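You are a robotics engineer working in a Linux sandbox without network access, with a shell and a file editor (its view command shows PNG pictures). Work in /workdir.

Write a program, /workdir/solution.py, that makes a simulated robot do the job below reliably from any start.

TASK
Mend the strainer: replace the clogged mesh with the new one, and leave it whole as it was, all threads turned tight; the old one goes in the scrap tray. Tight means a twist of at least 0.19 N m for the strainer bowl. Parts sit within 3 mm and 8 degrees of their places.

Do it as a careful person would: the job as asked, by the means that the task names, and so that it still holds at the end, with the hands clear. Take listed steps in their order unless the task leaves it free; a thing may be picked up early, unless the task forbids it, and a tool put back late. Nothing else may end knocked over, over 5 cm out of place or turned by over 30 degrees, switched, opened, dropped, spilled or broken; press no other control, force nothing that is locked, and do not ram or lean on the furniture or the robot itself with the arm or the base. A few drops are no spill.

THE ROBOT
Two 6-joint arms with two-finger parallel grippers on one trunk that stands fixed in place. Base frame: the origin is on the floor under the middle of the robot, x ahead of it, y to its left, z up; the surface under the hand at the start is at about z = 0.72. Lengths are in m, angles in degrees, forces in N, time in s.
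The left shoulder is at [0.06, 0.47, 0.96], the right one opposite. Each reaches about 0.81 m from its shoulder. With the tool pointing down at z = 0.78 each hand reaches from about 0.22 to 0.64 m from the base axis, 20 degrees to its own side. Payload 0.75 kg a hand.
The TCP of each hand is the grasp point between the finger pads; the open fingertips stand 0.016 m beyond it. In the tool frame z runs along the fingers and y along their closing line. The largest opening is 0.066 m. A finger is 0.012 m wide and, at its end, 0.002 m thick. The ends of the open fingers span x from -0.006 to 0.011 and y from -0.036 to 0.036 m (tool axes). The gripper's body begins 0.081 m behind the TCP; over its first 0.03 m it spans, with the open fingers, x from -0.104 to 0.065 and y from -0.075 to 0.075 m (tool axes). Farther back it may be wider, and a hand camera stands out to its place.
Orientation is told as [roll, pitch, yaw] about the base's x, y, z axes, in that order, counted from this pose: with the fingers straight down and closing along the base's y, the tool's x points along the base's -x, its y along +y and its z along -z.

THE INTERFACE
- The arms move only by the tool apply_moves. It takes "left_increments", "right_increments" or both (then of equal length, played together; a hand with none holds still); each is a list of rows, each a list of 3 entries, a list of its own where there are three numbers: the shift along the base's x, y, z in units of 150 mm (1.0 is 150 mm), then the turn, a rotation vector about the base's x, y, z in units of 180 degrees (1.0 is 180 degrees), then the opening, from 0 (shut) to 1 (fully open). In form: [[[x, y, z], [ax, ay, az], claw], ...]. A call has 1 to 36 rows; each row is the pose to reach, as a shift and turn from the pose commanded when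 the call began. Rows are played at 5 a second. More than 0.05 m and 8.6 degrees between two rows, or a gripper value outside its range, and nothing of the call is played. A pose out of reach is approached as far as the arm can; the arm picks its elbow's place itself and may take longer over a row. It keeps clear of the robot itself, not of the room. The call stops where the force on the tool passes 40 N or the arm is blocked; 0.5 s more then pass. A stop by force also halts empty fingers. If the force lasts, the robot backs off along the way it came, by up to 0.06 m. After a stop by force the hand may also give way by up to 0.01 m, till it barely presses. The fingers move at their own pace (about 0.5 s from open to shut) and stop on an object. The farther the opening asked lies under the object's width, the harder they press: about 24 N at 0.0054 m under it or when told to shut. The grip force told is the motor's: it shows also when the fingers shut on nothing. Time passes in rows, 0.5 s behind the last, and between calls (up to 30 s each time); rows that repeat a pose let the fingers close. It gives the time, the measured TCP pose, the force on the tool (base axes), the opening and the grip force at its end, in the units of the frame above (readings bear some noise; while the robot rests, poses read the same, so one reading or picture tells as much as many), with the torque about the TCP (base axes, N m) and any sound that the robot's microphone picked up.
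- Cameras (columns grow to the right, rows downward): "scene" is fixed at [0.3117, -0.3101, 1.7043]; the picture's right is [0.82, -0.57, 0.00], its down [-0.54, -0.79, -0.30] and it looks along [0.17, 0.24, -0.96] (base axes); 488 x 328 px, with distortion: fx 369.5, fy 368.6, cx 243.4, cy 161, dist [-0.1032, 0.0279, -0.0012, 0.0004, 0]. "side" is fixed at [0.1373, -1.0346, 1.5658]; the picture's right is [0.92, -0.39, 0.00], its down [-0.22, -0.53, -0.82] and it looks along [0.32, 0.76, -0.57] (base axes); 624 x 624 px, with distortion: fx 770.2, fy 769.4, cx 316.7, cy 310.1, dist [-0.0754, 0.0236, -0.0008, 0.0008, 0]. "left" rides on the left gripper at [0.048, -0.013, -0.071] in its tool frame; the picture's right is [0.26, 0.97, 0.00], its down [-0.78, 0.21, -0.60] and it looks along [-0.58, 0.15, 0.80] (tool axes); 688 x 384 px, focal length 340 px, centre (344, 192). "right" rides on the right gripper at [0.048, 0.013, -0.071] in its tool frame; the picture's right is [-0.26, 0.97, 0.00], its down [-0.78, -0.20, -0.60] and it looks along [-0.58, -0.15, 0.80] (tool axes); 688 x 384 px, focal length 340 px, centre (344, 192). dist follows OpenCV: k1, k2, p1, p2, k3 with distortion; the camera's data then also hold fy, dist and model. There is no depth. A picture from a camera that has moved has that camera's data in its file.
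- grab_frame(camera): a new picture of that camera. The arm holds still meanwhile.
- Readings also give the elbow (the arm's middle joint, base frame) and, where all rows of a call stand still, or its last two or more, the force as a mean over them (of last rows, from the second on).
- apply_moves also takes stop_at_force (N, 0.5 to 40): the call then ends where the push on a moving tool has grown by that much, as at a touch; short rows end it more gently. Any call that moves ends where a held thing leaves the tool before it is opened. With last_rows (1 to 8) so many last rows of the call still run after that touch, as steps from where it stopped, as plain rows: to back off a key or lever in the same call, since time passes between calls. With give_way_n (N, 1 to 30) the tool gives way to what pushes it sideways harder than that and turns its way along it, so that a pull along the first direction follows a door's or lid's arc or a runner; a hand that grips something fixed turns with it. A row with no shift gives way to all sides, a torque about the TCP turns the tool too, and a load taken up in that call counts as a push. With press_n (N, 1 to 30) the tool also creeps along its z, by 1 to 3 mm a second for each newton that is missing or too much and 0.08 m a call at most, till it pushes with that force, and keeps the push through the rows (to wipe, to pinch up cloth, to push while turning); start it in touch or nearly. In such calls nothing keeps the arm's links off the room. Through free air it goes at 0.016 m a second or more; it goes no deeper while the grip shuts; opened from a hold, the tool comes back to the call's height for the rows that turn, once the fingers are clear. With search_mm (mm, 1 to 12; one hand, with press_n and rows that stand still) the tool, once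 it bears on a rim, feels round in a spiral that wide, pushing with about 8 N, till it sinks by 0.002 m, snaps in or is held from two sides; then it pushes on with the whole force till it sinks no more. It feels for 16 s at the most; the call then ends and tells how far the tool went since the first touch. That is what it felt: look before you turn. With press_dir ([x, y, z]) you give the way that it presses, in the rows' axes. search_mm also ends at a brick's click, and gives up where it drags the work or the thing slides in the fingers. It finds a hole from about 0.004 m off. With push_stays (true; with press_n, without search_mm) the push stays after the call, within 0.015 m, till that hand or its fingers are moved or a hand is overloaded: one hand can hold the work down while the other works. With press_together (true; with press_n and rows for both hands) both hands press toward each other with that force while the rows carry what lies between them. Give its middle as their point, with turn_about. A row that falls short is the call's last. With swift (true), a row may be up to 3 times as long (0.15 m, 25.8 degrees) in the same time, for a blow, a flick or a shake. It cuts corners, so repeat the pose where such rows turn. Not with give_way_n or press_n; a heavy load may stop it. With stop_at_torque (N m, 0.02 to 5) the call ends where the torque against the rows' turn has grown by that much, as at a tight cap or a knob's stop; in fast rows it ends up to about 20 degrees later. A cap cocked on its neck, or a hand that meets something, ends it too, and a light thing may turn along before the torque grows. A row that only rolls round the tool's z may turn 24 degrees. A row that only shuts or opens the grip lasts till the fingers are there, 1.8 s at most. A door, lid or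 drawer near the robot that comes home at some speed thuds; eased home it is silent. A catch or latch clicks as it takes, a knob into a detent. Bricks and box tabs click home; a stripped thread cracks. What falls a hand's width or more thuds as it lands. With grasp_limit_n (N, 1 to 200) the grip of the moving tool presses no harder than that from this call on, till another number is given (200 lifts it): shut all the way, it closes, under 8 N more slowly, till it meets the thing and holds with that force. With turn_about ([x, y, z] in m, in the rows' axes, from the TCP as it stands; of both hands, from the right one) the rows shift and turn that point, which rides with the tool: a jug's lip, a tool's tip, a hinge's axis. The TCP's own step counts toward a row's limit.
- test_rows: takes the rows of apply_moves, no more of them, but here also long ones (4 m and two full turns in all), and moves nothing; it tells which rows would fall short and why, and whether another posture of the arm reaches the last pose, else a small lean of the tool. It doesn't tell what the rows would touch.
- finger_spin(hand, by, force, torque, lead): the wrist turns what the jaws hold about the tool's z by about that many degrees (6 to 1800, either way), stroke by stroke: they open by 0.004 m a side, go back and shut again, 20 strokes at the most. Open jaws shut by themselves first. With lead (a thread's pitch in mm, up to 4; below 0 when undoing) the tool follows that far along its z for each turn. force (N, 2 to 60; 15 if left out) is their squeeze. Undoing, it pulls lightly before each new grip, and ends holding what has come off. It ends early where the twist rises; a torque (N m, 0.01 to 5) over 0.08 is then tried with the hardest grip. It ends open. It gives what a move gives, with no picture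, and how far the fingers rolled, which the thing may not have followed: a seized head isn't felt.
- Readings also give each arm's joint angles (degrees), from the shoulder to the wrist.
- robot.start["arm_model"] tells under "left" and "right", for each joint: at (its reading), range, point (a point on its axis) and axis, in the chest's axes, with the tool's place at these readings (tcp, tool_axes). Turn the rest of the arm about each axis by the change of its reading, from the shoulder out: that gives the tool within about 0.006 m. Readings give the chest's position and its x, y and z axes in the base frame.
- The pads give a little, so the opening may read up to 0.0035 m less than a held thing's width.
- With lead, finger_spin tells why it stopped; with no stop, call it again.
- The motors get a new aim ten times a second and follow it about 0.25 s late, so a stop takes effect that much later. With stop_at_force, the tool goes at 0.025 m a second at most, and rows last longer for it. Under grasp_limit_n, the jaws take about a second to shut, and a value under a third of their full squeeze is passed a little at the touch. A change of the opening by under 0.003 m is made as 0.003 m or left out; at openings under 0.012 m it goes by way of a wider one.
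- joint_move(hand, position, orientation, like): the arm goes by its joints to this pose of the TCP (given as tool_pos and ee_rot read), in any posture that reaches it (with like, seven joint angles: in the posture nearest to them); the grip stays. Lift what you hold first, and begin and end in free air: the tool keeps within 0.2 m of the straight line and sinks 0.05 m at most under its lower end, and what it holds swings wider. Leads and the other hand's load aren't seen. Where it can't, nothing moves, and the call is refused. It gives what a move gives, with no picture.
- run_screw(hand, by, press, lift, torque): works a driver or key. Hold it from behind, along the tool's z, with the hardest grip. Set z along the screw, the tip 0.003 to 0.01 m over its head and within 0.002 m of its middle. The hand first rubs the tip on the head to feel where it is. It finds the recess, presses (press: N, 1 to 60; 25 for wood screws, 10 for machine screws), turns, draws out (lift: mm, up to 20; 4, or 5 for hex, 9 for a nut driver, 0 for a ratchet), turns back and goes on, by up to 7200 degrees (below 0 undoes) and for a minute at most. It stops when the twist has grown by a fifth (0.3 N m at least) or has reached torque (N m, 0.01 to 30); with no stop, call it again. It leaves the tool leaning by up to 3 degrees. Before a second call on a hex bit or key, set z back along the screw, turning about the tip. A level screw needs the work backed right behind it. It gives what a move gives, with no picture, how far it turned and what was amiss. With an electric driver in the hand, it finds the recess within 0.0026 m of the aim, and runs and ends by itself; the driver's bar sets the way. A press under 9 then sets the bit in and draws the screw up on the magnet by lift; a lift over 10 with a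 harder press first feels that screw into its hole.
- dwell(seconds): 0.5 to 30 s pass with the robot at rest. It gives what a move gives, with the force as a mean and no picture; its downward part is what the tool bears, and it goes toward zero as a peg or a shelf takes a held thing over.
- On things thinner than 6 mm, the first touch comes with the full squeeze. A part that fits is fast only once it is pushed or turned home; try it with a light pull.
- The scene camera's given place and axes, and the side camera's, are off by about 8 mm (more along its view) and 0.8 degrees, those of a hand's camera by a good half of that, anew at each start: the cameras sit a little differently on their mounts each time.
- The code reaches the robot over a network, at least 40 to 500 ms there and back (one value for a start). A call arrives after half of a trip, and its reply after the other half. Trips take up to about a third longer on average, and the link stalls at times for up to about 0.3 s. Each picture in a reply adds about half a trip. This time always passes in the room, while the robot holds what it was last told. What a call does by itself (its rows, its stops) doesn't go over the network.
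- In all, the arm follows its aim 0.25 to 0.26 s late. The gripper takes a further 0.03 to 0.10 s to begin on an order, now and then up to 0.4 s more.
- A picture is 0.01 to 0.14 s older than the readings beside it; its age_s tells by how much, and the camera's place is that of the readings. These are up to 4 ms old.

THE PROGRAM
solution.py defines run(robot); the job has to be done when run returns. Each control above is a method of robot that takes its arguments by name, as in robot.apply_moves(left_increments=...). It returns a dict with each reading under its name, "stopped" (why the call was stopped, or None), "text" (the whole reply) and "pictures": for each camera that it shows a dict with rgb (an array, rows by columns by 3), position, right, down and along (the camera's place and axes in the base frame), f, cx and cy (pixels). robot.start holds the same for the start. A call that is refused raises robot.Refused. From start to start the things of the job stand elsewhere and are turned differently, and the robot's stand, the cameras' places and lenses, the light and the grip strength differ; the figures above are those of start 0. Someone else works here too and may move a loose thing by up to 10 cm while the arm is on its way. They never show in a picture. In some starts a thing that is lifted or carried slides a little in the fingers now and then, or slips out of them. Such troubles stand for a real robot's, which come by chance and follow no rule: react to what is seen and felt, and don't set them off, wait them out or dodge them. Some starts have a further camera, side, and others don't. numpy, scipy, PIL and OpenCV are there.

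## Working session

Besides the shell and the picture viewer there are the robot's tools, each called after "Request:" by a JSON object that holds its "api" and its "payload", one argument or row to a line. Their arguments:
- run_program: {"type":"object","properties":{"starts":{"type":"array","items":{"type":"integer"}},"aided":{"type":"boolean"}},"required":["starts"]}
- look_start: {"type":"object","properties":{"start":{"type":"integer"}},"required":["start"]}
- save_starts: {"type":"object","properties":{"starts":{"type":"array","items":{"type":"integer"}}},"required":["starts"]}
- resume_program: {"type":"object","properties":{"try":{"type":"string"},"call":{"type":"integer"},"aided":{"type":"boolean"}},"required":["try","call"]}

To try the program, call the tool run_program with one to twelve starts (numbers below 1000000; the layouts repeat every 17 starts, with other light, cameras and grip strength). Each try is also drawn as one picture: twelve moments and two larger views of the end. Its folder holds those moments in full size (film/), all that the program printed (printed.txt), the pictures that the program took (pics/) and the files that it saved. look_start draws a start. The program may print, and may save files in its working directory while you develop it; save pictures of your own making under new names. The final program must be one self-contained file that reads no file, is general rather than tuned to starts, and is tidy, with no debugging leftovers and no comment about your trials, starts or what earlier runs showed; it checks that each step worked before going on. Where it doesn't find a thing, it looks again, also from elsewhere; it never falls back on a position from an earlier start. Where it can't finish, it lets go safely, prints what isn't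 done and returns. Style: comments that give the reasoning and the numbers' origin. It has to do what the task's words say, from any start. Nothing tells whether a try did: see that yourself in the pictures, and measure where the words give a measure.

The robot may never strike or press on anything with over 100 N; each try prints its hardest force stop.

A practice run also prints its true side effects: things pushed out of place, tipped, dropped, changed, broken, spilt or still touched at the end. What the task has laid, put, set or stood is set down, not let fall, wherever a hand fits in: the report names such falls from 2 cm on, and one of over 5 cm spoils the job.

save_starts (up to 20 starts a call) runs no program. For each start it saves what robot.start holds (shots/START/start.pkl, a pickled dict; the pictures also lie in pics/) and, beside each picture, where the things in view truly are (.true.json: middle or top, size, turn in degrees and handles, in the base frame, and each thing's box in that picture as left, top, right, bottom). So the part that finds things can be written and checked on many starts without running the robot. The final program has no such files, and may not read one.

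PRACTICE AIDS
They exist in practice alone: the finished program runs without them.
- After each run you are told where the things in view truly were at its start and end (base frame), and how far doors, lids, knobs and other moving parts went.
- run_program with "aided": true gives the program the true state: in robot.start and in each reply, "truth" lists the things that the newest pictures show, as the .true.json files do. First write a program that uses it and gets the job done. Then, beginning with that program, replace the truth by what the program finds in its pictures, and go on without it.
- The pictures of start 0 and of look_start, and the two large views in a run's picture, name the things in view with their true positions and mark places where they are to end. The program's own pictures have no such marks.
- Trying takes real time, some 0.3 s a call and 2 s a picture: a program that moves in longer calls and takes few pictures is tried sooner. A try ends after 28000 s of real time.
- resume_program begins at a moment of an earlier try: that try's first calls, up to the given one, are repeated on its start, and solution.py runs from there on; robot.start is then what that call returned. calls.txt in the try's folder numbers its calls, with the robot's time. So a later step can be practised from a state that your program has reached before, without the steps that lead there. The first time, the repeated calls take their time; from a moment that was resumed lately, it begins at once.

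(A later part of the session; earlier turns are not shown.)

```bash
cd /workdir; cat src/c_kit.py src/c_parts.py src/c_room.py
```

```text
# ---------------------------------------------------------------- the kit
# The kit frame has its origin under the strainer's axis, z as in the base frame and the
# board's long side along y. Sizes (m) were measured on the kit and in pictures of it.

TABLE_Z, BOARD_Z, PLATE_Z, NECK_Z = 0.72, 0.732, 0.744, 0.798
TRAY_Z, TRAY_RIM_Z = 0.736, 0.757
BOARD = (0.04, 0.0, 0.15, 0.37)                 # middle x, y; half sizes x, y
PLATE = (0.0, 0.0, 0.0596, 0.0848)
LABEL = (-0.0501, 0.0, 0.00684, 0.0554)
TRAY = (0.0, 0.0, 0.06, 0.07)
TABLE = (0.035, -0.04, 0.185, 0.48)             # from its front edge to the card and the next kit

# Colours beside the wood's (see colour_gap), with how far they spread in light and shade.
WOOD = (0.0, 0.0, 0.0), (0.7, 0.12, 0.14)
SLATE = (-0.4, -0.25, 0.35), (0.6, 0.12, 0.1)
RED = (-0.8, 0.76, 0.16), (0.7, 0.25, 0.25)

# The steps in red, green and blue across the kit's edges, as they show in pictures of it.
WOOD_TO_TABLE, WOOD_TO_SHADE = step_judge((0.58, 0.39, 0.27)), step_judge((0.82, 0.72, 0.67))
PLATE_TO_WOOD, LABEL_TO_PLATE = step_judge((-0.52, -0.33, -0.08)), step_judge((0.72, 0.62, 0.53))
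FINGER_TO_REST = step_judge((-1.2, -1.1, -0.95))


def rectangle(shape, eye, counts):
    """Points along a level rectangle, their tangents, and whether their side faces the eye."""
    x, y, half_x, half_y = shape
    corners = np.array([[-1, -1], [1, -1], [1, 1], [-1, 1], [-1, -1]]) * [half_x, half_y] + [x, y]
    points, tangents, facing = [], [], []
    for i in range(4):
        side, count = corners[i + 1] - corners[i], counts[i % 2]
        points += list(corners[i] + np.outer((np.arange(count) + 0.5) / count, side))
        tangents += [np.r_[unit(side), 0]] * count
        facing += [(eye[:2] - corners[i]) @ [side[1], -side[0]] > 0] * count
    return np.array(points), np.array(tangents), np.array(facing)


def level_pose(x, y, yaw):
    return frame([x, y, 0], rotation(UP * yaw))


def board_edges(eye):
    """The board's edges as seen from the eye: points, tangents and judges."""
    points, tangents, facing = rectangle(BOARD, eye, (40, 100))
    return (np.c_[points, np.full(len(points), BOARD_Z)], tangents,
            np.where(facing, WOOD_TO_SHADE, WOOD_TO_TABLE))


def stand_edges(eye):
    """The same for the stand's plate and its label, in the stand's own frame."""
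    plate, plate_along, facing = rectangle(PLATE, eye, (30, 42))
    label, label_along, _ = rectangle(LABEL, eye, (4, 28))
    # Where a side of the plate shows, it is that side's foot that meets the wood.
    heights = np.r_[np.where(facing, BOARD_Z, PLATE_Z), np.full(len(label), PLATE_Z + 0.0003)]
    return (np.c_[np.vstack([plate, label]), heights], np.vstack([plate_along, label_along]),
            np.repeat([PLATE_TO_WOOD, LABEL_TO_PLATE], [len(plate), len(label)]))


def ring(radius, z, count=24):
    turn = np.arange(count) * 2 * np.pi / count
    return np.c_[radius * np.cos(turn), radius * np.sin(turn), np.full(count, z)]


def cylinder(radius, bottom, top):
    return np.vstack([ring(radius, z) for z in np.linspace(bottom, top, int((top - bottom) / 0.015) + 2)])


def box(*spans):
    return np.stack(np.meshgrid(*spans), -1).reshape(-1, 3)


def body_solids():
    """The strainer's brass body: its pipe along y and its upright neck."""
    return [cylinder(0.019, -0.084, 0.084)[:, [0, 2, 1]] + UP * 0.765, cylinder(0.028, PLATE_Z, NECK_Z)]


def finger_corners(opening, side):
    """The corners of a finger's outline as the hand camera sees it, in the tool frame."""
    corners = np.array([[-0.01734, 0.00431, -0.0293], [-0.00141, 0, 0.0157], [0.00831, 0, 0.0157],
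                        [0.00831, 0.00235, 0.0157], [0.01662, 0.01885, -0.0243]])
    return (corners + [0, opening / 2, 0]) * [1, side, 1]


def finger_edges(opening):
    """Points and tangents on the clean edges of that outline."""
    points, tangents = [], []
    for side in (1, -1):
        corners = finger_corners(opening, side)
        for first, count, margin in ((0, 30, 0.03), (1, 12, 0.12), (3, 30, 0.03)):
            edge = corners[first + 1] - corners[first]
            points += list(corners[first] + np.outer(np.linspace(margin, 1 - margin, count), edge))
            tangents += [-side * edge] * count
    return np.array(points), np.array(tangents)


def finger_solids(opening):
    """Hulls that hold each finger as far back as the camera sees it."""
    hull = np.array([[-0.002, 0, 0.016], [0.009, 0, 0.016], [0.009, 0.003, 0.016], [-0.029, 0.007, -0.06],
                     [0.025, 0.007, -0.06], [0.025, 0.035, -0.06], [-0.029, 0.035, -0.06]])
    return [(hull + [0, opening / 2, 0]) * [1, side, 1] for side in (1, -1)]


def hand_solids(opening):
    """The fingers, the gripper's body as the robot's data give it, and the camera's housing."""
    return finger_solids(opening) + [box((-0.104, 0.065), (-0.075, 0.075), (-0.2, -0.081)),
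                                     box((0.03, 0.068), (-0.03, 0.03), (-0.09, -0.059))]


# ---------------------------------------------------------------- the loose parts
# A part's frame has its origin in the middle of its foot and z along its axis.

GLASS = (-0.75, -0.2, 0.22), (1.0, 0.5, 0.5)
COLLAR = (0.0045, 0.017)                # the heights between which the bowl's collar sits


def colour_judge(colour, spread):
    """For the outline of a part of known colour, before whatever lies behind it."""
    def judge(inner, outer):
        contrast = np.linalg.norm(inner - outer, axis=-1)
        return likeness(inner, colour, spread) * contrast / (contrast + 0.15)
    return judge


def bore_judge(colour, spread):
    """For the mouth of a tube: dark inside, with the tube's own colour around it."""
    def judge(inner, outer):
        darker = np.clip((outer - inner).mean(-1) - 0.15, 0, None)
        return likeness(outer, colour, spread) * darker / (darker + 0.15)
    return judge


def daylight_judge(inner, outer):
    """For an opening at the far end of a dark bore."""
    brighter = np.clip((inner - outer).mean(-1) - 0.15, 0, None)
    return (outer[..., 1] < -0.6) * brighter / (brighter + 0.15)


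def glass_judge(inner, outer):
    """Glass draws what lies behind it toward its own grey-green; the bowl's collar is plainly dark."""
    nearer = np.sqrt(colour_gap(outer, *GLASS)) - np.sqrt(colour_gap(inner, *GLASS))
    darker = np.clip((outer - inner).mean(-1) - 0.1, 0, None) * (inner[..., 1] < -0.7)
    return np.maximum(np.clip(nearer - 0.03, 0, None) / (np.abs(nearer) + 0.1), darker / (darker + 0.25))


def collar_judge(inner, outer):
    """For the far side of that collar, which shows through the glass."""
    darker = np.clip((outer - inner).mean(-1) - 0.05, 0, None)
    return darker / (darker + 0.15)


def pierces(eye, points, radius, bottom, top):
    """Whether the rays from the eye through the points meet an upright cylinder."""
    ray = points - eye
    ends = (np.array([[bottom], [top]]) - eye[2]) / ray[:, 2]
    nearest = np.clip(-(ray[:, :2] @ eye[:2]) / (ray[:, :2] ** 2).sum(1), ends.min(0), ends.max(0))
    return np.linalg.norm(eye[:2] + nearest[:, None] * ray[:, :2], axis=1) < radius


class Part:
    """A round part: its shape, its look, how it is held and where it sits in the strainer.

    stack: its cylinders (radius, bottom, top). holds: (height of the pads, width) when it stands
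    and when it lies. seat: the height of its foot when it is in, and as it begins to enter.
    tilts: the angles at which it can lie.
    """

    def __init__(self, name, stack, holds, seat, colour=None, bore=0.0, tilts=(90,)):
        self.name, self.stack, self.holds, self.bore = name, stack, holds, bore
        self.seat, self.rim = seat
        self.radius, self.height = max(piece[0] for piece in stack), stack[-1][2]
        self.steady = np.degrees(np.arctan(2 * stack[0][0] / self.height))     # the tilt at which it falls over
        self.cloud = np.vstack([cylinder(*piece) for piece in stack])
        self.judge = colour_judge(*colour) if colour else glass_judge
        self.bore_judge = bore_judge(*colour) if bore else None
        # A plain cylinder looks the same end for end, but its length calls for finer steps.
        self.rests = [(0, 0)] + [(tilt, yaw) for tilt in tilts
                                 for yaw in (range(0, 180, 10) if len(stack) == 1 else range(0, 360, 30))]

    def middle(self, pose):
        return apply(pose, UP * self.height / 2)

    def posed(self, middle, tilt, yaw):
        axes = rotation(UP * np.radians(yaw)) @ rotation([0, np.radians(tilt), 0])
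        return frame(middle - axes[:, 2] * self.height / 2, axes)

    def resting(self, spot, tilt, yaw):
        """The pose in which it touches the ground, with its middle over this spot of it."""
        pose = self.posed(spot, tilt, yaw)
        return shifted(pose, UP * (spot[2] - apply(pose, self.cloud)[:, 2].min()))

    def edges(self, eye, count, held=False):
        """Points, tangents and judges of the outline seen from the eye, `count` to a full circle."""
        circle, distance = ring(1, 0, count), np.hypot(*eye[:2])
        around = np.cross(UP, circle)
        points, tangents, judges = [], [], []
        for piece in self.stack:
            radius, bottom, top = piece
            front, lines, ways = circle @ eye > radius, [], []
            for z, outward in ((bottom, -1), (top, 1)):
                rim = front != ((eye[2] - z) * outward > 0)
                lines.append(radius * circle[rim] + z * UP)
                ways.append(around[rim])
            length = (top - bottom) * distance / np.linalg.norm(eye - UP * top)
            steps = int(length * count / (2 * np.pi * radius) + 0.5) * (distance > radius)
            for turn in np.arctan2(eye[1], eye[0]) + np.array([-1, 1]) * np.arccos(min(1, radius / distance)):
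                heights = bottom + (top - bottom) * (np.arange(steps) + 0.5) / max(steps, 1)
                lines.append([radius * np.cos(turn), radius * np.sin(turn), 0] + np.outer(heights, UP))
                ways.append(np.tile(UP, (steps, 1)))
            lines, ways = np.vstack(lines), np.vstack(ways)
            ways *= np.sign((np.cross(lines - eye, ways) * (lines - UP * (bottom + top) / 2)).sum(1))[:, None]
            bare = np.ones(len(lines), bool)
            for other in set(self.stack) - {piece}:
                bare &= ~pierces(eye, lines, *other)
            points.append(lines[bare])
            tangents.append(ways[bare])
            judges += [self.judge] * bare.sum()
        for z, outward in ((0, -1), (self.height, 1)):
            if self.bore and unit(eye - z * UP)[2] * outward > 0.5:
                points.append(self.bore * circle + z * UP)
                tangents.append(outward * around)
                judges += [self.bore_judge] * count
                if held:
                    # The far mouth, seen through the near one, tells where a held tube points.
                    far = self.bore * circle + (self.height - z) * UP
                    through = pierces(eye, far, 0.9 * self.bore, z, z)
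                    points.append(far[through])
                    tangents.append(outward * around[through])
                    judges += [daylight_judge] * through.sum()
        if held and self.judge is glass_judge:
            far = circle @ eye < 0
            for z, outward in zip(COLLAR, (-1, 1)):
                points.append(self.radius * circle[far] + z * UP)
                tangents.append(outward * around[far])
                judges += [collar_judge] * far.sum()
        return np.vstack(points), np.vstack(tangents), np.array(judges)

    def fit(self, view, placed, prior, floor=0.0, held=False):
        """Fit the pose placed(x) to the part's outline in the view; below `floor` it is sunk in."""
        eye = view.pose[:3, 3]

        def model(x):
            pose = placed(x)
            points, tangents, judges = self.edges(apply(np.linalg.inv(pose), eye), 48, held)
            outer = apply(pose, points)
            pixels = view.project(outer)
            # What is nearer to the camera than 0.065 m stands in front of the fingers.
            near = (np.linalg.norm(outer - eye, axis=1) < 0.065) | (judges == daylight_judge)
            seen = (view.shows(pixels) | near & view.contains(pixels)) & (outer[:, 2] > floor)
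            normals = view.normals(outer, tangents @ pose[:3, :3].T)
            return lambda y: view.project(apply(placed(y), points[seen])), normals[seen], judges[seen]

        # Facets and chamfers make an outline unsure by 1/45 of its radius, nearby more than a pixel.
        top = apply(placed(np.zeros(len(prior))), UP * self.height)
        fit = EdgeFit(view, model, prior, max(1.0, self.radius / 45 * view.focal[0] / np.linalg.norm(top - eye)))
        fit.pose, fit.share = placed(fit.x), fit.good.sum() / max(len(fit.good), 20)
        # The merit is the share of the outline found. Its worst side counts extra, since a
        # corner or a strip of something else matches on two sides only.
        whole = len(self.edges(apply(np.linalg.inv(fit.pose), eye), 48)[0])
        sides = [fit.good[side].mean() for side in ring(1, 0, 8)[:, :2] @ fit.normals.T > 0.7 if side.sum() > 4]
        fit.merit = 0.7 * fit.good.sum() / max(len(fit.good), 0.6 * whole) + 0.3 * min(sides, default=0)
        return fit

    def track(self, view, pose, doubt, floor=0.0):
        """Fit the part near a pose at which it rests; `doubt` holds the spread across, up and in angle."""
        ways = np.array([0.4 * pose[:3, 1], UP]) if abs(pose[2, 2]) < 0.9 else 0.03 * np.eye(3)[:2]
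        return self.fit(view, lambda x: shifted(turned(pose, x[3:] @ ways, self.middle(pose)), x[:3]),
                        np.array(doubt)[[0, 0, 1, 2, 2]], floor)

    def right_way_round(self, view, pose):
        """A lying bowl's outline is the same end for end, but its foot wears a dark collar."""
        if self.judge is not glass_judge or pose[2, 2] > 0.9:
            return pose
        eye = apply(np.linalg.inv(pose), view.pose[:3, 3])
        front = ring(self.radius, 0)[np.argsort(-ring(1, 0) @ eye)[:7], None]
        band = np.linspace(0.003, 0.012, 4)
        pixels = view.project(apply(pose, [front + np.outer(heights, UP) for heights in (band, self.height - band)]))
        # The collar's brightness is about -1.0 and the glass's -0.4; what is hidden counts as halfway.
        brightness = view.colours(sample(view.image, pixels))[..., 1]
        foot, top = np.median(np.where(view.shows(pixels), brightness, -0.7), (1, 2))
        return turned(pose, np.pi * pose[:3, 1], self.middle(pose)) if top < foot else pose

    def search(self, view, ground, rests):
        """Fits of the part anywhere in the view, in one of these rests on ground(), the best first."""
        answers = {judge: view.answers(judge) for judge in (self.judge, self.bore_judge) if judge}
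        # The outline is worked out once for a cell of 32 px, and slid over it in steps of 4 px.
        shifts = np.stack(np.meshgrid(*[np.arange(-14, 16, 4)] * 2), -1).reshape(-1, 1, 2)
        cells = np.stack(np.meshgrid(*[np.arange(16, size, 32) for size in view.hidden.shape[::-1]]), -1).reshape(-1, 2)
        cells = cells[(view.ray(cells)[:, 2] < -0.4) & view.shows(cells + shifts).any(0)]
        guesses = []
        for tilt, yaw in rests:
            rise = self.middle(self.resting(np.zeros(3), tilt, yaw))[2]
            spots = view.on_level(cells, BOARD_Z + rise)
            on_table = within(TABLE, np.eye(4), spots)
            for cell, level in zip(cells[on_table], ground(spots[on_table]) + rise):
                pose = self.posed(view.on_level(cell, level), tilt, yaw)
                points, tangents, judges = self.edges(apply(np.linalg.inv(pose), view.pose[:3, 3]), 24)
                normals = view.normals(apply(pose, points), tangents @ pose[:3, :3].T)
                way = np.round(np.arctan2(normals[:, 1], normals[:, 0]) * 8 / np.pi).astype(int) % 16
                pixels = view.project(apply(pose, points)) + shifts
                shown = view.shows(pixels)
                x, y = np.where(shown[..., None], pixels.round(), 0).astype(int).transpose(2, 0, 1)
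                found = sum(answer[way, y, x] * (judges == judge) for judge, answer in answers.items())
                score = (found * shown).sum(1) / np.maximum(shown.sum(1), 0.7 * len(points))
                guesses.append((score.max(), view.on_level(cell + shifts[score.argmax(), 0], level), tilt, yaw))
        guesses.sort(key=lambda guess: -guess[0])
        fits = []
        for tilt in {tilt for tilt, _ in rests}:
            for score, middle, _, yaw in [guess for guess in guesses if guess[2] == tilt][:10 if tilt else 4]:
                fit = self.track(view, self.resting(np.r_[middle[:2], ground(middle)], tilt, yaw), (0.003, 0.002, 0.15))
                fit.merit = (2 * fit.merit + score) / 3
                fits.append(fit)
        return sorted(fits, key=lambda fit: -fit.merit)


# The widths are what the opening reads with the pads pressed on; colours are given as in colour_gap.
MESH = dict(stack=((0.0144, 0.0, 0.0658),), holds=((0.034, 0.0277),) * 2, seat=(0.782, NECK_Z), bore=0.0118)
OLD_MESH = Part("clogged mesh", colour=((-0.8, 0.3, -0.15), (0.5, 0.18, 0.25)), **MESH)
NEW_MESH = Part("new mesh", colour=((-0.25, -0.13, 0.24), (0.55, 0.08, 0.1)), **MESH)
# The plug is held by its knob, and by its flange when it lies.
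PLUG = Part("plug", ((0.0115, 0.0, 0.0087), (0.0159, 0.0087, 0.0108), (0.007, 0.0108, 0.025)),
            ((0.022, 0.0136), (0.0098, 0.031)), (0.840, 0.848), ((-0.45, -0.47, 0.68), (0.6, 0.23, 0.2)), tilts=(58, 122))
# The bowl's seat is where it rests on its thread; three turns of 2 mm take it down from there.
BOWL = Part("bowl", ((0.0245, 0.0, 0.0884),), ((0.052, 0.0482),) * 2, (0.7925, NECK_Z))
PITCH, BOWL_TIGHT_Z = 0.002, 0.7865


# ---------------------------------------------------------------- what stands where

def level_grid(middle, half, step):
    """Points on a level, as a picture whose rows run along x."""
    x, y = (np.arange(-round(size / step), round(size / step) + 1) * step for size in half)
    return np.stack(np.meshgrid(x, y, [0.0], indexing="ij"), -1)[:, :, 0] + middle


def within(shape, pose, points, margin=0.0):
    """Whether the points lie over a rectangle that stands at this pose."""
    return (np.abs(apply(np.linalg.inv(pose), points)[..., :2] - shape[:2]) < np.add(shape[2:], margin)).all(-1)


def match_level(view, middle, half, yaws, patches):
    """The pose within `half` of `middle` at which coloured rectangles best cover their colours.

    patches: (rectangle, colour, weight). Returns the pose, and the area (m2) of the first
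    patch that is seen to have its colour.
    """
    size = np.hypot(*np.add(np.abs(patches[0][0][:2]), patches[0][0][2:]))
    grid, around = level_grid(middle, np.add(half, size), 0.004), level_grid(np.zeros(3), (size, size), 0.004)
    pixels = view.project(grid)
    colours = view.colours(sample(view.image, pixels))
    votes = [((2 * likeness(colours, *colour) - 1) * view.shows(pixels)).astype(np.float32) for _, colour, _ in patches]
    best = (-np.inf, None)
    for yaw in yaws:
        areas = [cv2.matchTemplate(vote, within(shape, level_pose(0, 0, yaw), around).astype(np.float32), cv2.TM_CCORR)
                 for vote, (shape, _, _) in zip(votes, patches)]
        spots = grid[len(around) // 2:, len(around) // 2:][:areas[0].shape[0], :areas[0].shape[1]]
        # Of places that fit equally well, as when only a corner is in view, the nearest wins.
        score = sum(area * weight for area, (_, _, weight) in zip(areas, patches))
        score = score - 100 * np.linalg.norm(spots - middle, axis=2)
        at = np.unravel_index(score.argmax(), score.shape)
        if score[at] > best[0]:
            best = (score[at], level_pose(*spots[at][:2], yaw))
    return best[1], 0.004 ** 2 * (votes[0] > 0)[within(patches[0][0], best[1], grid)].sum()


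class Bench:
    """What is known of the things on the table, in the kit frame."""

    def __init__(self):
        self.stand, self.tray = np.eye(4), None
        # The loose parts as last seen; a part in the hand is not among them.
        self.poses = {OLD_MESH: frame(UP * OLD_MESH.seat), PLUG: frame(UP * PLUG.seat), BOWL: frame(UP * BOWL_TIGHT_Z)}
        self.spots = level_grid(np.r_[BOARD[:2], BOARD_Z], BOARD[2:], 0.002)
        self.bare = np.zeros(self.spots.shape[:2], bool)

    def axis(self, z):
        return self.stand[:3, 3] + z * UP

    def on_strainer(self, part):
        pose = self.poses.get(part)
        return pose is not None and np.linalg.norm((pose - self.stand)[:2, 3]) < 0.015 and pose[2, 2] > 0.9

    def move_stand(self, stand):
        for part in filter(self.on_strainer, list(self.poses)):
            self.poses[part] = shifted(self.poses[part], (stand - self.stand)[:3, 3])
        self.stand = stand

    def ground(self, points):
        """The height of what lies under the points."""
        in_tray = self.tray is not None and within(TRAY, self.tray, points)
        return np.select([within(PLATE, self.stand, points), in_tray, within(BOARD, np.eye(4), points)],
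                         [PLATE_Z, TRAY_Z, BOARD_Z], TABLE_Z)

    def note(self, part, pose, view):
        """Note where a part is seen. One picture tells little of how far off a lying part is, but the ground does."""
        if pose[2, 2] < 0.9:
            cloud, sight = apply(pose, part.cloud), view.pose[:3, 3] - part.middle(pose)
            pose = shifted(pose, sight / sight[2] * max(0, self.ground(cloud).min() - cloud[:, 2].min()))
        self.poses[part] = pose

    def solids(self, without=None):
        return ([apply(self.stand, solid) for solid in body_solids()]
                + [apply(pose, part.cloud) for part, pose in self.poses.items() if part is not without])

    def decoys(self, eye):
        """What would pass for the sides of a lying part: the edges of board and stand, the tray's walls and label."""
        strokes = list(np.vstack([board_edges(eye)[0], apply(self.stand, stand_edges(eye)[0])])[:, None])
        if self.tray is not None:
            for x, y in rectangle(TRAY, UP, (24, 30))[0]:
                strokes.append(apply(self.tray, [[0.5 * x, 0.85 * y, TRAY_Z], [x, y, TRAY_RIM_Z]]))
        return strokes

    def obstacles(self, without=None):
        """Points on all that a hand or its load could run into, the card behind the board included."""
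        card = level_grid([0.22, 0, 0.95], (0, 0.2), 0.02).reshape(-1, 3)
        rims = [(PLATE, self.stand, PLATE_Z)] + [(TRAY, self.tray, TRAY_RIM_Z)] * (self.tray is not None)
        return np.vstack(self.solids(without) + [card] + [
            apply(pose, np.c_[rectangle(shape, UP, (24, 30))[0], np.full(108, z)]) for shape, pose, z in rims])

    def headroom(self, solids, margin, without=None):
        """A function of the hand's pose: how far it must rise for the solids to clear all things."""
        cloud, corners = self.obstacles(without), np.vstack(solids)
        hulls = [np.unique(ConvexHull(solid).equations.round(5), axis=0) for solid in solids]

        def rise(pose):
            low = apply(pose, corners)
            need = (self.ground(low) - low[:, 2]).max()
            near = cloud[np.linalg.norm((cloud - pose[:3, 3])[:, :2], axis=1) < 0.25] - pose[:3, 3]
            for planes in hulls:
                # A point is inside the hull for the rises between those at which it crosses its faces.
                normals = planes[:, :3] @ pose[:3, :3].T
                upward = normals[:, 2] > -1e-6
                crossing = (near @ normals.T + planes[:, 3] - margin) / (normals[:, 2] + 2e-6 * upward)
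                enters, leaves = crossing[:, upward].max(1), crossing[:, ~upward].min(1)
                need = leaves[enters < leaves].max(initial=need)
            return need
        return rise

    def note_bare_wood(self, view):
        """Mark the spots that show plain wood: of its colour, and without the outline of a peg."""
        pixels = view.project(self.spots)
        colours = view.colours(sample(cv2.GaussianBlur(view.image, (0, 0), 1.0), pixels))
        rough = cv2.morphologyEx(colours, cv2.MORPH_GRADIENT, np.ones((3, 3))).max(2) > 0.2
        self.bare |= view.shows(pixels) & (colour_gap(colours, *WOOD) < 2) & ~rough

    def free_spots(self, part, near, shoulder, shun=None):
        """Spots on the board with room for the part to stand, the best first; none within 0.16 m of `shun`."""
        room = 0.002 * cv2.distanceTransform(np.pad(self.bare, 1).astype(np.uint8), cv2.DIST_L2, 5)[1:-1, 1:-1]
        spots, room = self.spots[::8, ::8].reshape(-1, 3), room[::8, ::8].ravel()
        apart = np.linalg.norm(spots[:, None, :2] - self.obstacles(part)[:, :2], axis=2).min(1)
        free = (room > part.radius + 0.008) & (apart > part.radius + 0.015) & (self.ground(spots) == BOARD_Z)
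        if shun is not None:
            free &= np.linalg.norm((spots - shun)[:, :2], axis=1) > 0.16
        if not free.any():
            raise Trouble(f"there is no room on the board for the {part.name}")
        # Best is a short way, with elbow room, where upright fingers reach with ease (0.53 m from
        # the shoulder), and not by the front edge, where things would roll off.
        cost = (across(spots - near) + 2 * np.clip(part.radius + 0.04 - apart, 0, None)
                + 2 * np.clip(across(spots - shoulder) - 0.53, 0, None) + np.clip(-spots[:, 0], 0, None))
        return spots[free][np.argsort(cost[free])]
```

```bash
cd /workdir; cat src/d_arm.py
```

```text
# ---------------------------------------------------------------- an arm

JOINTS = [0, 1, 3, 4, 5, 6]      # the readings' third joint is a dummy
FULL_OPENING = 0.066
# The joints' ranges less a few degrees; the wrist's bend also keeps 15 degrees from straight.
LOWEST, HIGHEST = np.radians([-170, -100, 6, -168, 15, -168]), np.radians([170, 66, 170, 168, 122, 168])
# Shoulder to wrist: at ease, at most for work, and in passing. Toward the full 0.606 m the arm
# gets stiff and jerky.
EASY_REACH, WRIST_REACH, LONGEST_REACH = 0.555, 0.585, 0.596
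# A joint rests behind its command by its sag plus its friction. Both (degrees; waist, shoulder,
# elbow, three of the wrist) were measured moving either way, with the hand 0.5 m out, and so
# was the lag per N m.
SAG = np.radians([0, -1.1, -0.3, 0, 0, 0])
LAG_RISING = np.radians([0.13, 0.82, 0.48, 0.15, 0.15, 0.2])
LAG_FALLING = np.radians([-0.13, -1.35, -0.62, -0.15, -0.15, -0.2])
LAG_DOUBT = np.radians([0.12, 0.45, 0.35, 0.15, 0.2, 0.2])
LAG_PER_TORQUE = np.radians([0.5, 0.68, 0.6])
# Spread of the errors between motor readings and the true pose: six joint zeros (2 to 6 degrees
# at the hand in all), the hand on its flange, the board as first seen from afar, and the stand
# on the board (x, y, yaw).
ERROR_SPREAD = np.r_[[0.015] * 3, [0.045] * 3, [0.002] * 3, [0.006] * 3,
                     0.018, 0.04, 0.004, 0.005, 0.005, 0.02, 0.002, 0.002, 0.02]
UPSET_SPREAD = np.r_[[0.0] * 6, [0.003] * 3, [0.008] * 3, 0.005, 0.005, 0, 0, 0, 0.02, 0.015, 0.015, 0.15]
FLANGE, KIT, STAND = slice(6, 12), slice(12, 18), slice(18, 21)


class Arm:
    """One arm, steered in the kit frame by the true pose that its own camera tells."""

    def __init__(self, robot, name):
        self.robot, self.name, self.side = robot, name, 1 if name == "left" else -1
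        start, model = robot.start, robot.start["arm_model"][name]
        chest = frame(start["chest position"], np.array(start["chest axes"]).T)
        self.zero = np.radians(model["at"])[JOINTS]
        self.joint_axes = unit(np.array(model["axis"])[JOINTS] @ chest[:3, :3].T)
        self.joint_points = apply(chest, np.array(model["point"])[JOINTS])
        self.zero_pose = chest @ frame(model["tcp"], Rotation.from_matrix(np.array(model["tool_axes"]).T).as_matrix())
        self.into_kit = np.eye(4)
        self.errors, self.covariance = np.zeros(len(ERROR_SPREAD)), np.diag(ERROR_SPREAD ** 2)
        self.claw, self.last_look, self.astray = 1.0, None, True
        self.sag, self.rising, self.falling = SAG, LAG_RISING, LAG_FALLING
        self.take_reading(start)
        picture = start["pictures"][name]
        self.given_mount = np.linalg.inv(self.read_pose(start)) @ View.given_pose(picture)
        self.mount, self.mount_share, self.wood = self.given_mount, 0.0, View(picture).wood
        self.find_mount(picture)

    # ---- kinematics

    def chain(self, angles):
        """The tool's pose in the base frame, and the joints' axes and points, at these angles."""
        axes, points, moved = np.empty((6, 3)), np.empty((6, 3)), np.eye(4)
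        for i in range(6):
            axes[i], points[i] = moved[:3, :3] @ self.joint_axes[i], apply(moved, self.joint_points[i])
            turn = rotation(axes[i] * (angles[i] - self.zero[i]))
            moved = frame(points[i] - turn @ points[i], turn) @ moved
        return moved @ self.zero_pose, axes, points

    def solve(self, pose, angles, damping=1e-3):
        """The joint angles for a base-frame pose, searched from the given ones."""
        for _ in range(40):
            now, axes, points = self.chain(angles)
            jacobian = np.c_[np.cross(axes, now[:3, 3] - points), axes].T
            step = np.linalg.solve(jacobian.T @ jacobian + damping ** 2 * np.eye(6), jacobian.T @ gap(now, pose))
            angles = angles + step * min(1, 0.2 / (np.abs(step).max() + 1e-12))
            if np.abs(step).max() < 1e-4:
                break
        return angles

    def true_pose(self, angles, errors=None):
        errors = self.errors if errors is None else errors
        return as_pose(errors[KIT]) @ self.into_kit @ self.chain(angles + errors[:6])[0] @ as_pose(errors[FLANGE])

    def angles_for(self, pose, angles):
        outer = np.linalg.inv(as_pose(self.errors[KIT]) @ self.into_kit)
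        flange = outer @ pose @ np.linalg.inv(as_pose(self.errors[FLANGE]))
        return self.solve(flange, angles + self.errors[:6]) - self.errors[:6]

    @property
    def pose(self):
        return self.true_pose(self.angles)

    @property
    def shoulder(self):
        return apply(as_pose(self.errors[KIT]) @ self.into_kit, self.joint_points[1])

    def heading(self, point):
        away = (point - self.shoulder)[:2]
        return np.degrees(np.arctan2(away[1], away[0]))

    def roll(self, pose):
        """How far the hand is turned about the upright, counted from its heading."""
        return wrapped(np.degrees(np.arctan2(-pose[0, 1], pose[1, 1])) - self.heading(self.wrist(pose)))

    def wrist(self, pose):
        return apply(pose @ np.linalg.inv(self.zero_pose @ as_pose(self.errors[FLANGE])), self.joint_points[4])

    def stretch(self, pose):
        return np.linalg.norm(self.wrist(pose) - self.shoulder)

    def drawn_in(self, pose, reach=WRIST_REACH):
        """The pose, moved toward the shoulder as far as it takes to reach it."""
        while self.stretch(pose) > reach:
            pose = shifted(pose, 0.002 * unit((self.shoulder - self.wrist(pose)) * [1, 1, 0]))
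        return pose

    def posture(self, pose):
        """The joint angles for a pose, with the elbow up and the wrist bent down."""
        heading = self.heading(self.wrist(pose)) - np.degrees(rotvec(self.into_kit[:3, :3])[2])
        return self.angles_for(pose, np.radians([-self.side * heading, 30, 50, 0, 90, self.side * self.roll(pose)]))

    def reaches(self, pose):
        if self.stretch(pose) > WRIST_REACH:
            return False
        angles = self.posture(pose)
        return ((LOWEST < angles) & (angles < HIGHEST)).all() and np.abs(gap(self.true_pose(angles), pose)).max() < 1e-3

    # ---- readings

    def read_pose(self, reply):
        axes = Rotation.from_euler("xyz", reply[self.name + "_ee_rot"], degrees=True).as_matrix()
        return frame(reply[self.name + "_tool_pos"], axes @ tool_axes(0))

    def take_reading(self, reply, aim=None):
        """Note a reply. `aim` holds the joint angles last commanded; after a stop they are reckoned."""
        self.reply = reply
        rounded = np.radians(reply[self.name + "_joint angles"])[JOINTS]
        self.angles = self.solve(self.read_pose(reply), rounded, damping=0.02)
        self.opening = reply[self.name + "_gripper_width"]
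        self.force = np.array(reply.get(self.name + "_mean force", reply[self.name + "_contact_force"]))
        # In free air the force is only what the first three motors spend on friction.
        _, axes, points = self.chain(self.angles)
        self.torques = -np.cross(axes[:3], points[4] - points[:3]) @ self.force
        reckoned = self.angles + self.sag * self.burden(self.angles) + np.r_[LAG_PER_TORQUE * self.torques, 0, 0, 0]
        self.aim = reckoned if aim is None else aim
        return reply

    # ---- moving

    def burden(self, angles):
        """Factors on the joints' sag and friction: the shoulder's grow with the hand's lever."""
        lever = np.linalg.norm((self.chain(angles)[0][:3, 3] - self.joint_points[1])[:2])
        return np.array([1, max(lever, 0.1) / 0.5, 1, 1, 1, 1])

    def play(self, aims, **options):
        """Command these joint angles, one set a row."""
        for first in range(0, len(aims), 36):
            origin, batch = self.chain(self.aim)[0], aims[first:first + 36]
            steps = [gap(origin, self.chain(aim)[0]) for aim in batch]
            rows = [[list(step[:3] / 0.15), list(step[3:] / np.pi), self.claw] for step in steps]
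            reply = self.robot.apply_moves(**{self.name + "_increments": rows}, **options)
            # After a stop, or a row out of reach, the robot's commanded pose is not the one aimed at.
            cut_short = bool(reply["stopped"]) or "out of reach" in reply["text"]
            self.take_reading(reply, None if cut_short else batch[-1])
            self.astray |= cut_short
            if reply["stopped"]:
                break
        return reply

    def follow(self, poses, free=True, **options):
        """Go through these true poses, one a row, each joint led by its lag."""
        angles, way, aims = self.angles, np.zeros(6), [self.aim]
        lag = self.sag + np.clip((self.aim - angles) / self.burden(angles) - self.sag, self.falling, self.rising)
        for pose in poses:
            goal = np.clip(self.angles_for(pose, angles), LOWEST, HIGHEST)
            # A joint that need hardly move (under 0.04 degrees) is left where it sticks.
            pull = np.clip(np.abs(goal - angles) / np.radians(0.04) - 0.5, 0, 1)
            lag = lag + pull * (self.sag + np.where(goal > angles, self.rising, self.falling) - lag)
            way = np.where(pull > 0.5, np.sign(goal - angles), way)
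            angles, aim = goal, goal + lag * self.burden(goal)
            step = gap(self.chain(aims[-1])[0], self.chain(aim)[0])
            parts = int(max(np.linalg.norm(step[:3]) / 0.045, np.degrees(np.linalg.norm(step[3:])) / 8.3)) + 1
            aims += list(np.linspace(aims[-1], aim, parts + 1)[1:])
        # The rows are smoothed, since a joint that is stopped short swings on and sticks there.
        rows = aims[:1]
        while len(rows) < len(aims) or np.abs(rows[-1] - aims[-1]).max() > np.radians(0.2):
            rows.append((rows[-1] + aims[min(len(rows), len(aims) - 1)]) / 2)
        # A joint under load creeps on (0.5 mm a second), so the last rows take the lead off again.
        rest = angles + (self.sag + (self.rising + self.falling) / 2) * self.burden(angles)
        reply = self.play(rows[1:] + aims[-1:] * 3 + [rest] * 2, **options)
        # Friction alone leaves the hand up to 0.013 m from its goal.
        if free and np.linalg.norm(gap(self.true_pose(angles), self.pose)[:3]) > 0.02:
            reply["stopped"] = reply["stopped"] or "the hand has met something"
        elif free and not self.astray:
            self.learn_lag(angles, way)
        return reply

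    def learn_lag(self, goal, way):
        """After a move through free air: better what is known of the joints' friction and sag."""
        short = 0.5 * np.clip(goal - self.angles, -0.006, 0.006)
        self.rising = np.clip(self.rising + short * (way > 0), LAG_RISING - LAG_DOUBT, LAG_RISING + LAG_DOUBT)
        self.falling = np.clip(self.falling + short * (way < 0), LAG_FALLING - LAG_DOUBT, LAG_FALLING + LAG_DOUBT)
        sag = np.r_[(self.aim - self.angles)[:3] - LAG_PER_TORQUE * self.torques, 0, 0, 0] / self.burden(goal)
        self.sag = self.sag + 0.3 * np.clip(sag - self.sag, -0.008, 0.008)

    def wake(self):
        """A move by the joints, 0.02 m up, after which the commanded pose is known again."""
        pose = self.chain(self.angles_for(self.drawn_in(shifted(self.pose, 0.02 * UP)), self.angles))[0]
        turn = Rotation.from_matrix(pose[:3, :3] @ tool_axes(0)).as_euler("xyz", degrees=True)
        reply = self.robot.joint_move(hand=self.name, position=list(pose[:3, 3]), orientation=list(turn),
                                      like=self.reply[self.name + "_joint angles"])
        self.take_reading(reply, self.solve(pose, self.angles))
        self.astray = False

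    def line(self, start, end, pace):
        step = gap(start, end)
        count = int(max(np.linalg.norm(step[:3]) / pace, np.degrees(np.linalg.norm(step[3:])) / 5)) + 1
        return [nudged(start, step * k / count) for k in range(1, count + 1)]

    def move(self, *poses, pace=0.02, **options):
        path = [self.pose]
        for pose in poses:
            path += self.line(path[-1], pose, pace)
        return self.follow(path[1:], **options)

    def settle(self, pose, **options):
        """Move, and again while friction leaves the hand more than 0.8 mm off."""
        for _ in range(4):
            reply = self.move(pose, pace=0.006, **options)
            if reply["stopped"] or np.linalg.norm(gap(pose, self.pose)[:3]) < 0.0008:
                break
        return reply

    def route(self, end, rise):
        """Poses from here to the end that keep rise(pose) at or under zero: up, over and down."""
        start, first, last = self.pose, self.angles, self.posture(end)
        length = np.linalg.norm((end - start)[:3, 3])
        shares = np.linspace(0, 1, int(max(length / 0.012, np.abs(last - first)[3:].max() / 0.12)) + 2)
        # Between the ends the hand is turned as its joints would have it, which keeps them in range.
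        poses = [frame((start + share * (end - start))[:3, 3], self.true_pose(first + share * (last - first))[:3, :3])
                 for share in shares]
        poses = [self.drawn_in(pose, LONGEST_REACH) for pose in poses]
        levels = np.array([pose[2, 3] for pose in poses])
        heights = levels + np.clip([rise(pose) for pose in poses], 0, None)
        # No dips, and slopes of 45 degrees at most, since the arm rounds corners off.
        heights = np.minimum(np.maximum.accumulate(heights), np.maximum.accumulate(heights[::-1])[::-1])
        apart = np.abs(shares - shares[:, None]) * length
        slopes_down = heights - np.clip(apart - 0.015, 0, None)
        heights = slopes_down.max(1, where=heights > levels + 1e-4, initial=0).clip(levels)
        return [self.drawn_in(shifted(pose, UP * lift), LONGEST_REACH) for pose, lift in zip(poses, heights - levels)]

    def set_claw(self, claw):
        self.claw = claw
        return self.play([self.aim] * 3)

    # ---- seeing

    def picture(self):
        return self.robot.grab_frame(camera=self.name)["pictures"][self.name]

    def find_mount(self, picture):
        """The camera's true place on the hand (up to 15 mm off), from the open fingers' outline."""
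        view = View(picture, self.given_mount)
        points, tangents = finger_edges(self.opening)
        fit = EdgeFit(view, lambda x: (lambda y: view.project(points, nudged(view.pose, y)),
                                       view.normals(points, tangents, nudged(view.pose, x)),
                                       np.full(len(points), FINGER_TO_REST)), [0.005] * 6)
        if fit.good.mean() > self.mount_share:
            self.mount, self.mount_share = nudged(view.pose, fit.x), fit.good.mean()

    def doubt_kit(self, stand, board):
        """Stand and board lie loose: after a hand has worked on them they may have slid this far."""
        self.covariance[STAND, STAND] += np.diag([stand, stand, 15 * stand]) ** 2
        self.covariance[KIT, KIT] += np.diag([board, board, 0, 0, 0, 5 * board]) ** 2

    def tell_stand(self, stand, doubt):
        """Take over a pose of the stand that was found in another way, good to about `doubt`."""
        self.errors[STAND] = np.r_[stand[:2, 3], rotvec(stand[:3, :3])[2]]
        self.doubt_kit(doubt, 0.001)

    def fit_kit(self, view, covariance):
        """Fit the edges of board and stand; gives the fit, and the errors and their covariance after it."""
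        effect = slopes(lambda e: np.r_[gap(view.pose, self.true_pose(self.angles, e) @ self.mount), e[STAND]],
                        self.errors)
        prior = effect @ covariance @ effect.T
        board = board_edges(view.pose[:3, 3])
        stand = stand_edges(apply(np.linalg.inv(level_pose(*self.errors[STAND])), view.pose[:3, 3]))

        def outline(x):
            placed = level_pose(*(self.errors[STAND] + x[6:]))
            return (np.vstack([board[0], apply(placed, stand[0])]), np.vstack([board[1], stand[1] @ placed[:3, :3].T]),
                    nudged(view.pose, x))

        def model(x):
            seen = view.shows(view.project(*outline(x)[::2]))
            return (lambda y: view.project(*outline(y)[::2])[seen], view.normals(*outline(x))[seen],
                    np.r_[board[2], stand[2]][seen])

        fit = EdgeFit(view, model, prior)
        of_stand = (fit.judges == PLATE_TO_WOOD) | (fit.judges == LABEL_TO_PLATE)
        # Slid along the board, an outline still matches by its long edges, three quarters of it.
        # A first look, which has nothing else to go by, must find more than that.
        fit.sound = (fit.good.sum() >= max(12, 0.85 * len(fit.good) * (self.last_look is None))
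                     and all(fit.good[kind].mean() > 0.6 for kind in (of_stand, ~of_stand) if kind.sum() > 20))
        fit.shows_stand = fit.sound and fit.good[of_stand].sum() > 25
        fit.at_odds = not fit.sound and len(fit.good) > 50
        gain = covariance @ effect.T @ np.linalg.inv(prior)
        return fit, self.errors + gain @ fit.x, covariance - gain @ (prior - fit.covariance) @ gain.T

    def look(self, solids):
        """Take a picture, and correct the arm's errors by the edges of board and stand in it."""
        picture = self.picture()
        if self.last_look is None:
            self.find_mount(picture)
        else:
            # What the error model leaves (about 1 mm, 0.15 degrees) changes with the posture.
            moved = min(1.0, 0.2 + np.abs(self.angles - self.last_look).max() / 0.2)
            self.covariance[FLANGE, FLANGE] += moved * np.diag([0.001] * 3 + [0.0025] * 3) ** 2
        view = View(picture, self.pose @ self.mount, self.wood)
        fingers = lambda: [apply(self.pose, finger) for finger in finger_solids(self.opening)]
        view.hide(fingers() + solids)
        view.fit, errors, covariance = self.fit_kit(view, self.covariance)
        if view.fit.at_odds:
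            # Enough is in view but does not fit: something has slid, so search more widely.
            view.fit, errors, covariance = self.fit_kit(view, self.covariance + np.diag(UPSET_SPREAD ** 2))
        if view.fit.sound:
            self.errors, self.covariance, self.last_look = errors, covariance, self.angles
            view.pose = self.pose @ self.mount
        pixels = view.project(level_grid(np.r_[BOARD[:2], BOARD_Z], BOARD[2:], 0.01))
        rgb = sample(view.image, pixels)[view.shows(pixels)]
        rgb = rgb[colour_gap(view.colours(rgb), *WOOD) < 6]
        if len(rgb) > 30:
            view.wood = self.wood = np.median(rgb, 0)
        view.hide(fingers())
        return view
```

```bash
cd /workdir; sed -n 436,470p src/e_job.py; grep -n "np.linalg.norm" src/*.py | grep ":2" 
```

```text
        arm, part = self.arm, self.part
        for _ in range(5):
            goal = self.placing(arm, part, self.held, spots(arm), tilt, arm.roll(arm.pose))
            if goal is None:
                raise Mishap(f"the {part.name} cannot be set down as it is held")
            headroom = self.bench.headroom(hand_solids(self.width) + self.load(), 0.015)
            ground = self.bench.headroom(self.load(), 0)
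            # It is carried no higher than it must be: 0.02 m over the board.
            path = arm.route(goal @ np.linalg.inv(self.held),
                             lambda pose: max(headroom(pose), ground(pose) + 0.02, lowest - pose[2, 3]))
            if path[0][2, 3] > arm.pose[2, 3] + 0.005:
                self.check(arm.move(path[0], pace=0.01))
            leg = [pose for pose in path[1:] if np.linalg.norm((pose - path[-1])[:2, 3]) >= short]
            self.check(arm.move(*leg or path[:1], pace=0.014))
            view = self.look()
            self.feel(view)
            if lowest:
                self.watch(self.neighbours(goal[:3, 3]), view)
            if in_tray and not self.see_tray(view):
                self.check(arm.move(arm.drawn_in(shifted(arm.pose, 0.1 * UP))))
                if not self.see_tray(self.look()):
                    raise Mishap("the tray is not where it was")
            if np.linalg.norm((spots(arm) - part.middle(goal))[:, :2], axis=1).min() < 0.02:
                return goal
        raise Mishap(f"the place for the {part.name} keeps changing")

    def let_go(self, goal):
        """Open, go up, and see whether the part stays at the goal."""
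        arm, part = self.arm, self.part
        self.check(arm.set_claw(1.0))
        self.bench.poses[part], self.part = goal, None
        self.check(arm.move(self.above(part, arm.pose), pace=0.008))
        if not self.track(part, self.look()):
            raise Mishap(f"the {part.name} did not stay as it was put")

src/a_geom.py:77:    return np.linalg.norm(vectors[..., :2], axis=-1)
src/c_parts.py:48:    return np.linalg.norm(eye[:2] + nearest[:, None] * ray[:, :2], axis=1) < radius
src/c_room.py:54:        return pose is not None and np.linalg.norm((pose - self.stand)[:2, 3]) < 0.015 and pose[2, 2] > 0.9
src/c_room.py:101:            near = cloud[np.linalg.norm((cloud - pose[:3, 3])[:, :2], axis=1) < 0.25] - pose[:3, 3]
src/c_room.py:123:        apart = np.linalg.norm(spots[:, None, :2] - self.obstacles(part)[:, :2], axis=2).min(1)
src/c_room.py:126:            free &= np.linalg.norm((spots - shun)[:, :2], axis=1) > 0.16
src/d_arm.py:142:        lever = np.linalg.norm((self.chain(angles)[0][:3, 3] - self.joint_points[1])[:2])
src/d_arm.py:207:        count = int(max(np.linalg.norm(step[:3]) / pace, np.degrees(np.linalg.norm(step[3:])) / 5)) + 1
src/d_arm.py:220:            if reply["stopped"] or np.linalg.norm(gap(pose, self.pose)[:3]) < 0.0008:
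src/d_arm.py:227:        length = np.linalg.norm((end - start)[:3, 3])
src/e_job.py:224:                and np.linalg.norm((pose[:3, 3] - spot)[:2]) < 0.2 and self.bench.ground(pose[:3, 3]) == BOARD_Z]
src/e_job.py:233:                    if 0.01 < np.linalg.norm((fit.pose - old)[:2, 3]) < 0.12:
src/e_job.py:279:        floor = NECK_Z * (np.linalg.norm((before - self.bench.stand)[:2, 3]) < 0.015)
src/e_job.py:344:            if lies and np.linalg.norm((spots[:, None] - ends)[..., :2], axis=2).min(0).max() > 0.012:
src/e_job.py:448:            leg = [pose for pose in path[1:] if np.linalg.norm((pose - path[-1])[:2, 3]) >= short]
src/e_job.py:458:            if np.linalg.norm((spots(arm) - part.middle(goal))[:, :2], axis=1).min() < 0.02:
src/e_job.py:492:        if np.linalg.norm((pose - self.bench.stand)[:2, 3]) > 0.009 or tilt_of(pose) > 12:
src/e_job.py:582:        distance = lambda other: np.linalg.norm((other.middle(poses[other]) - spot)[:2])
```

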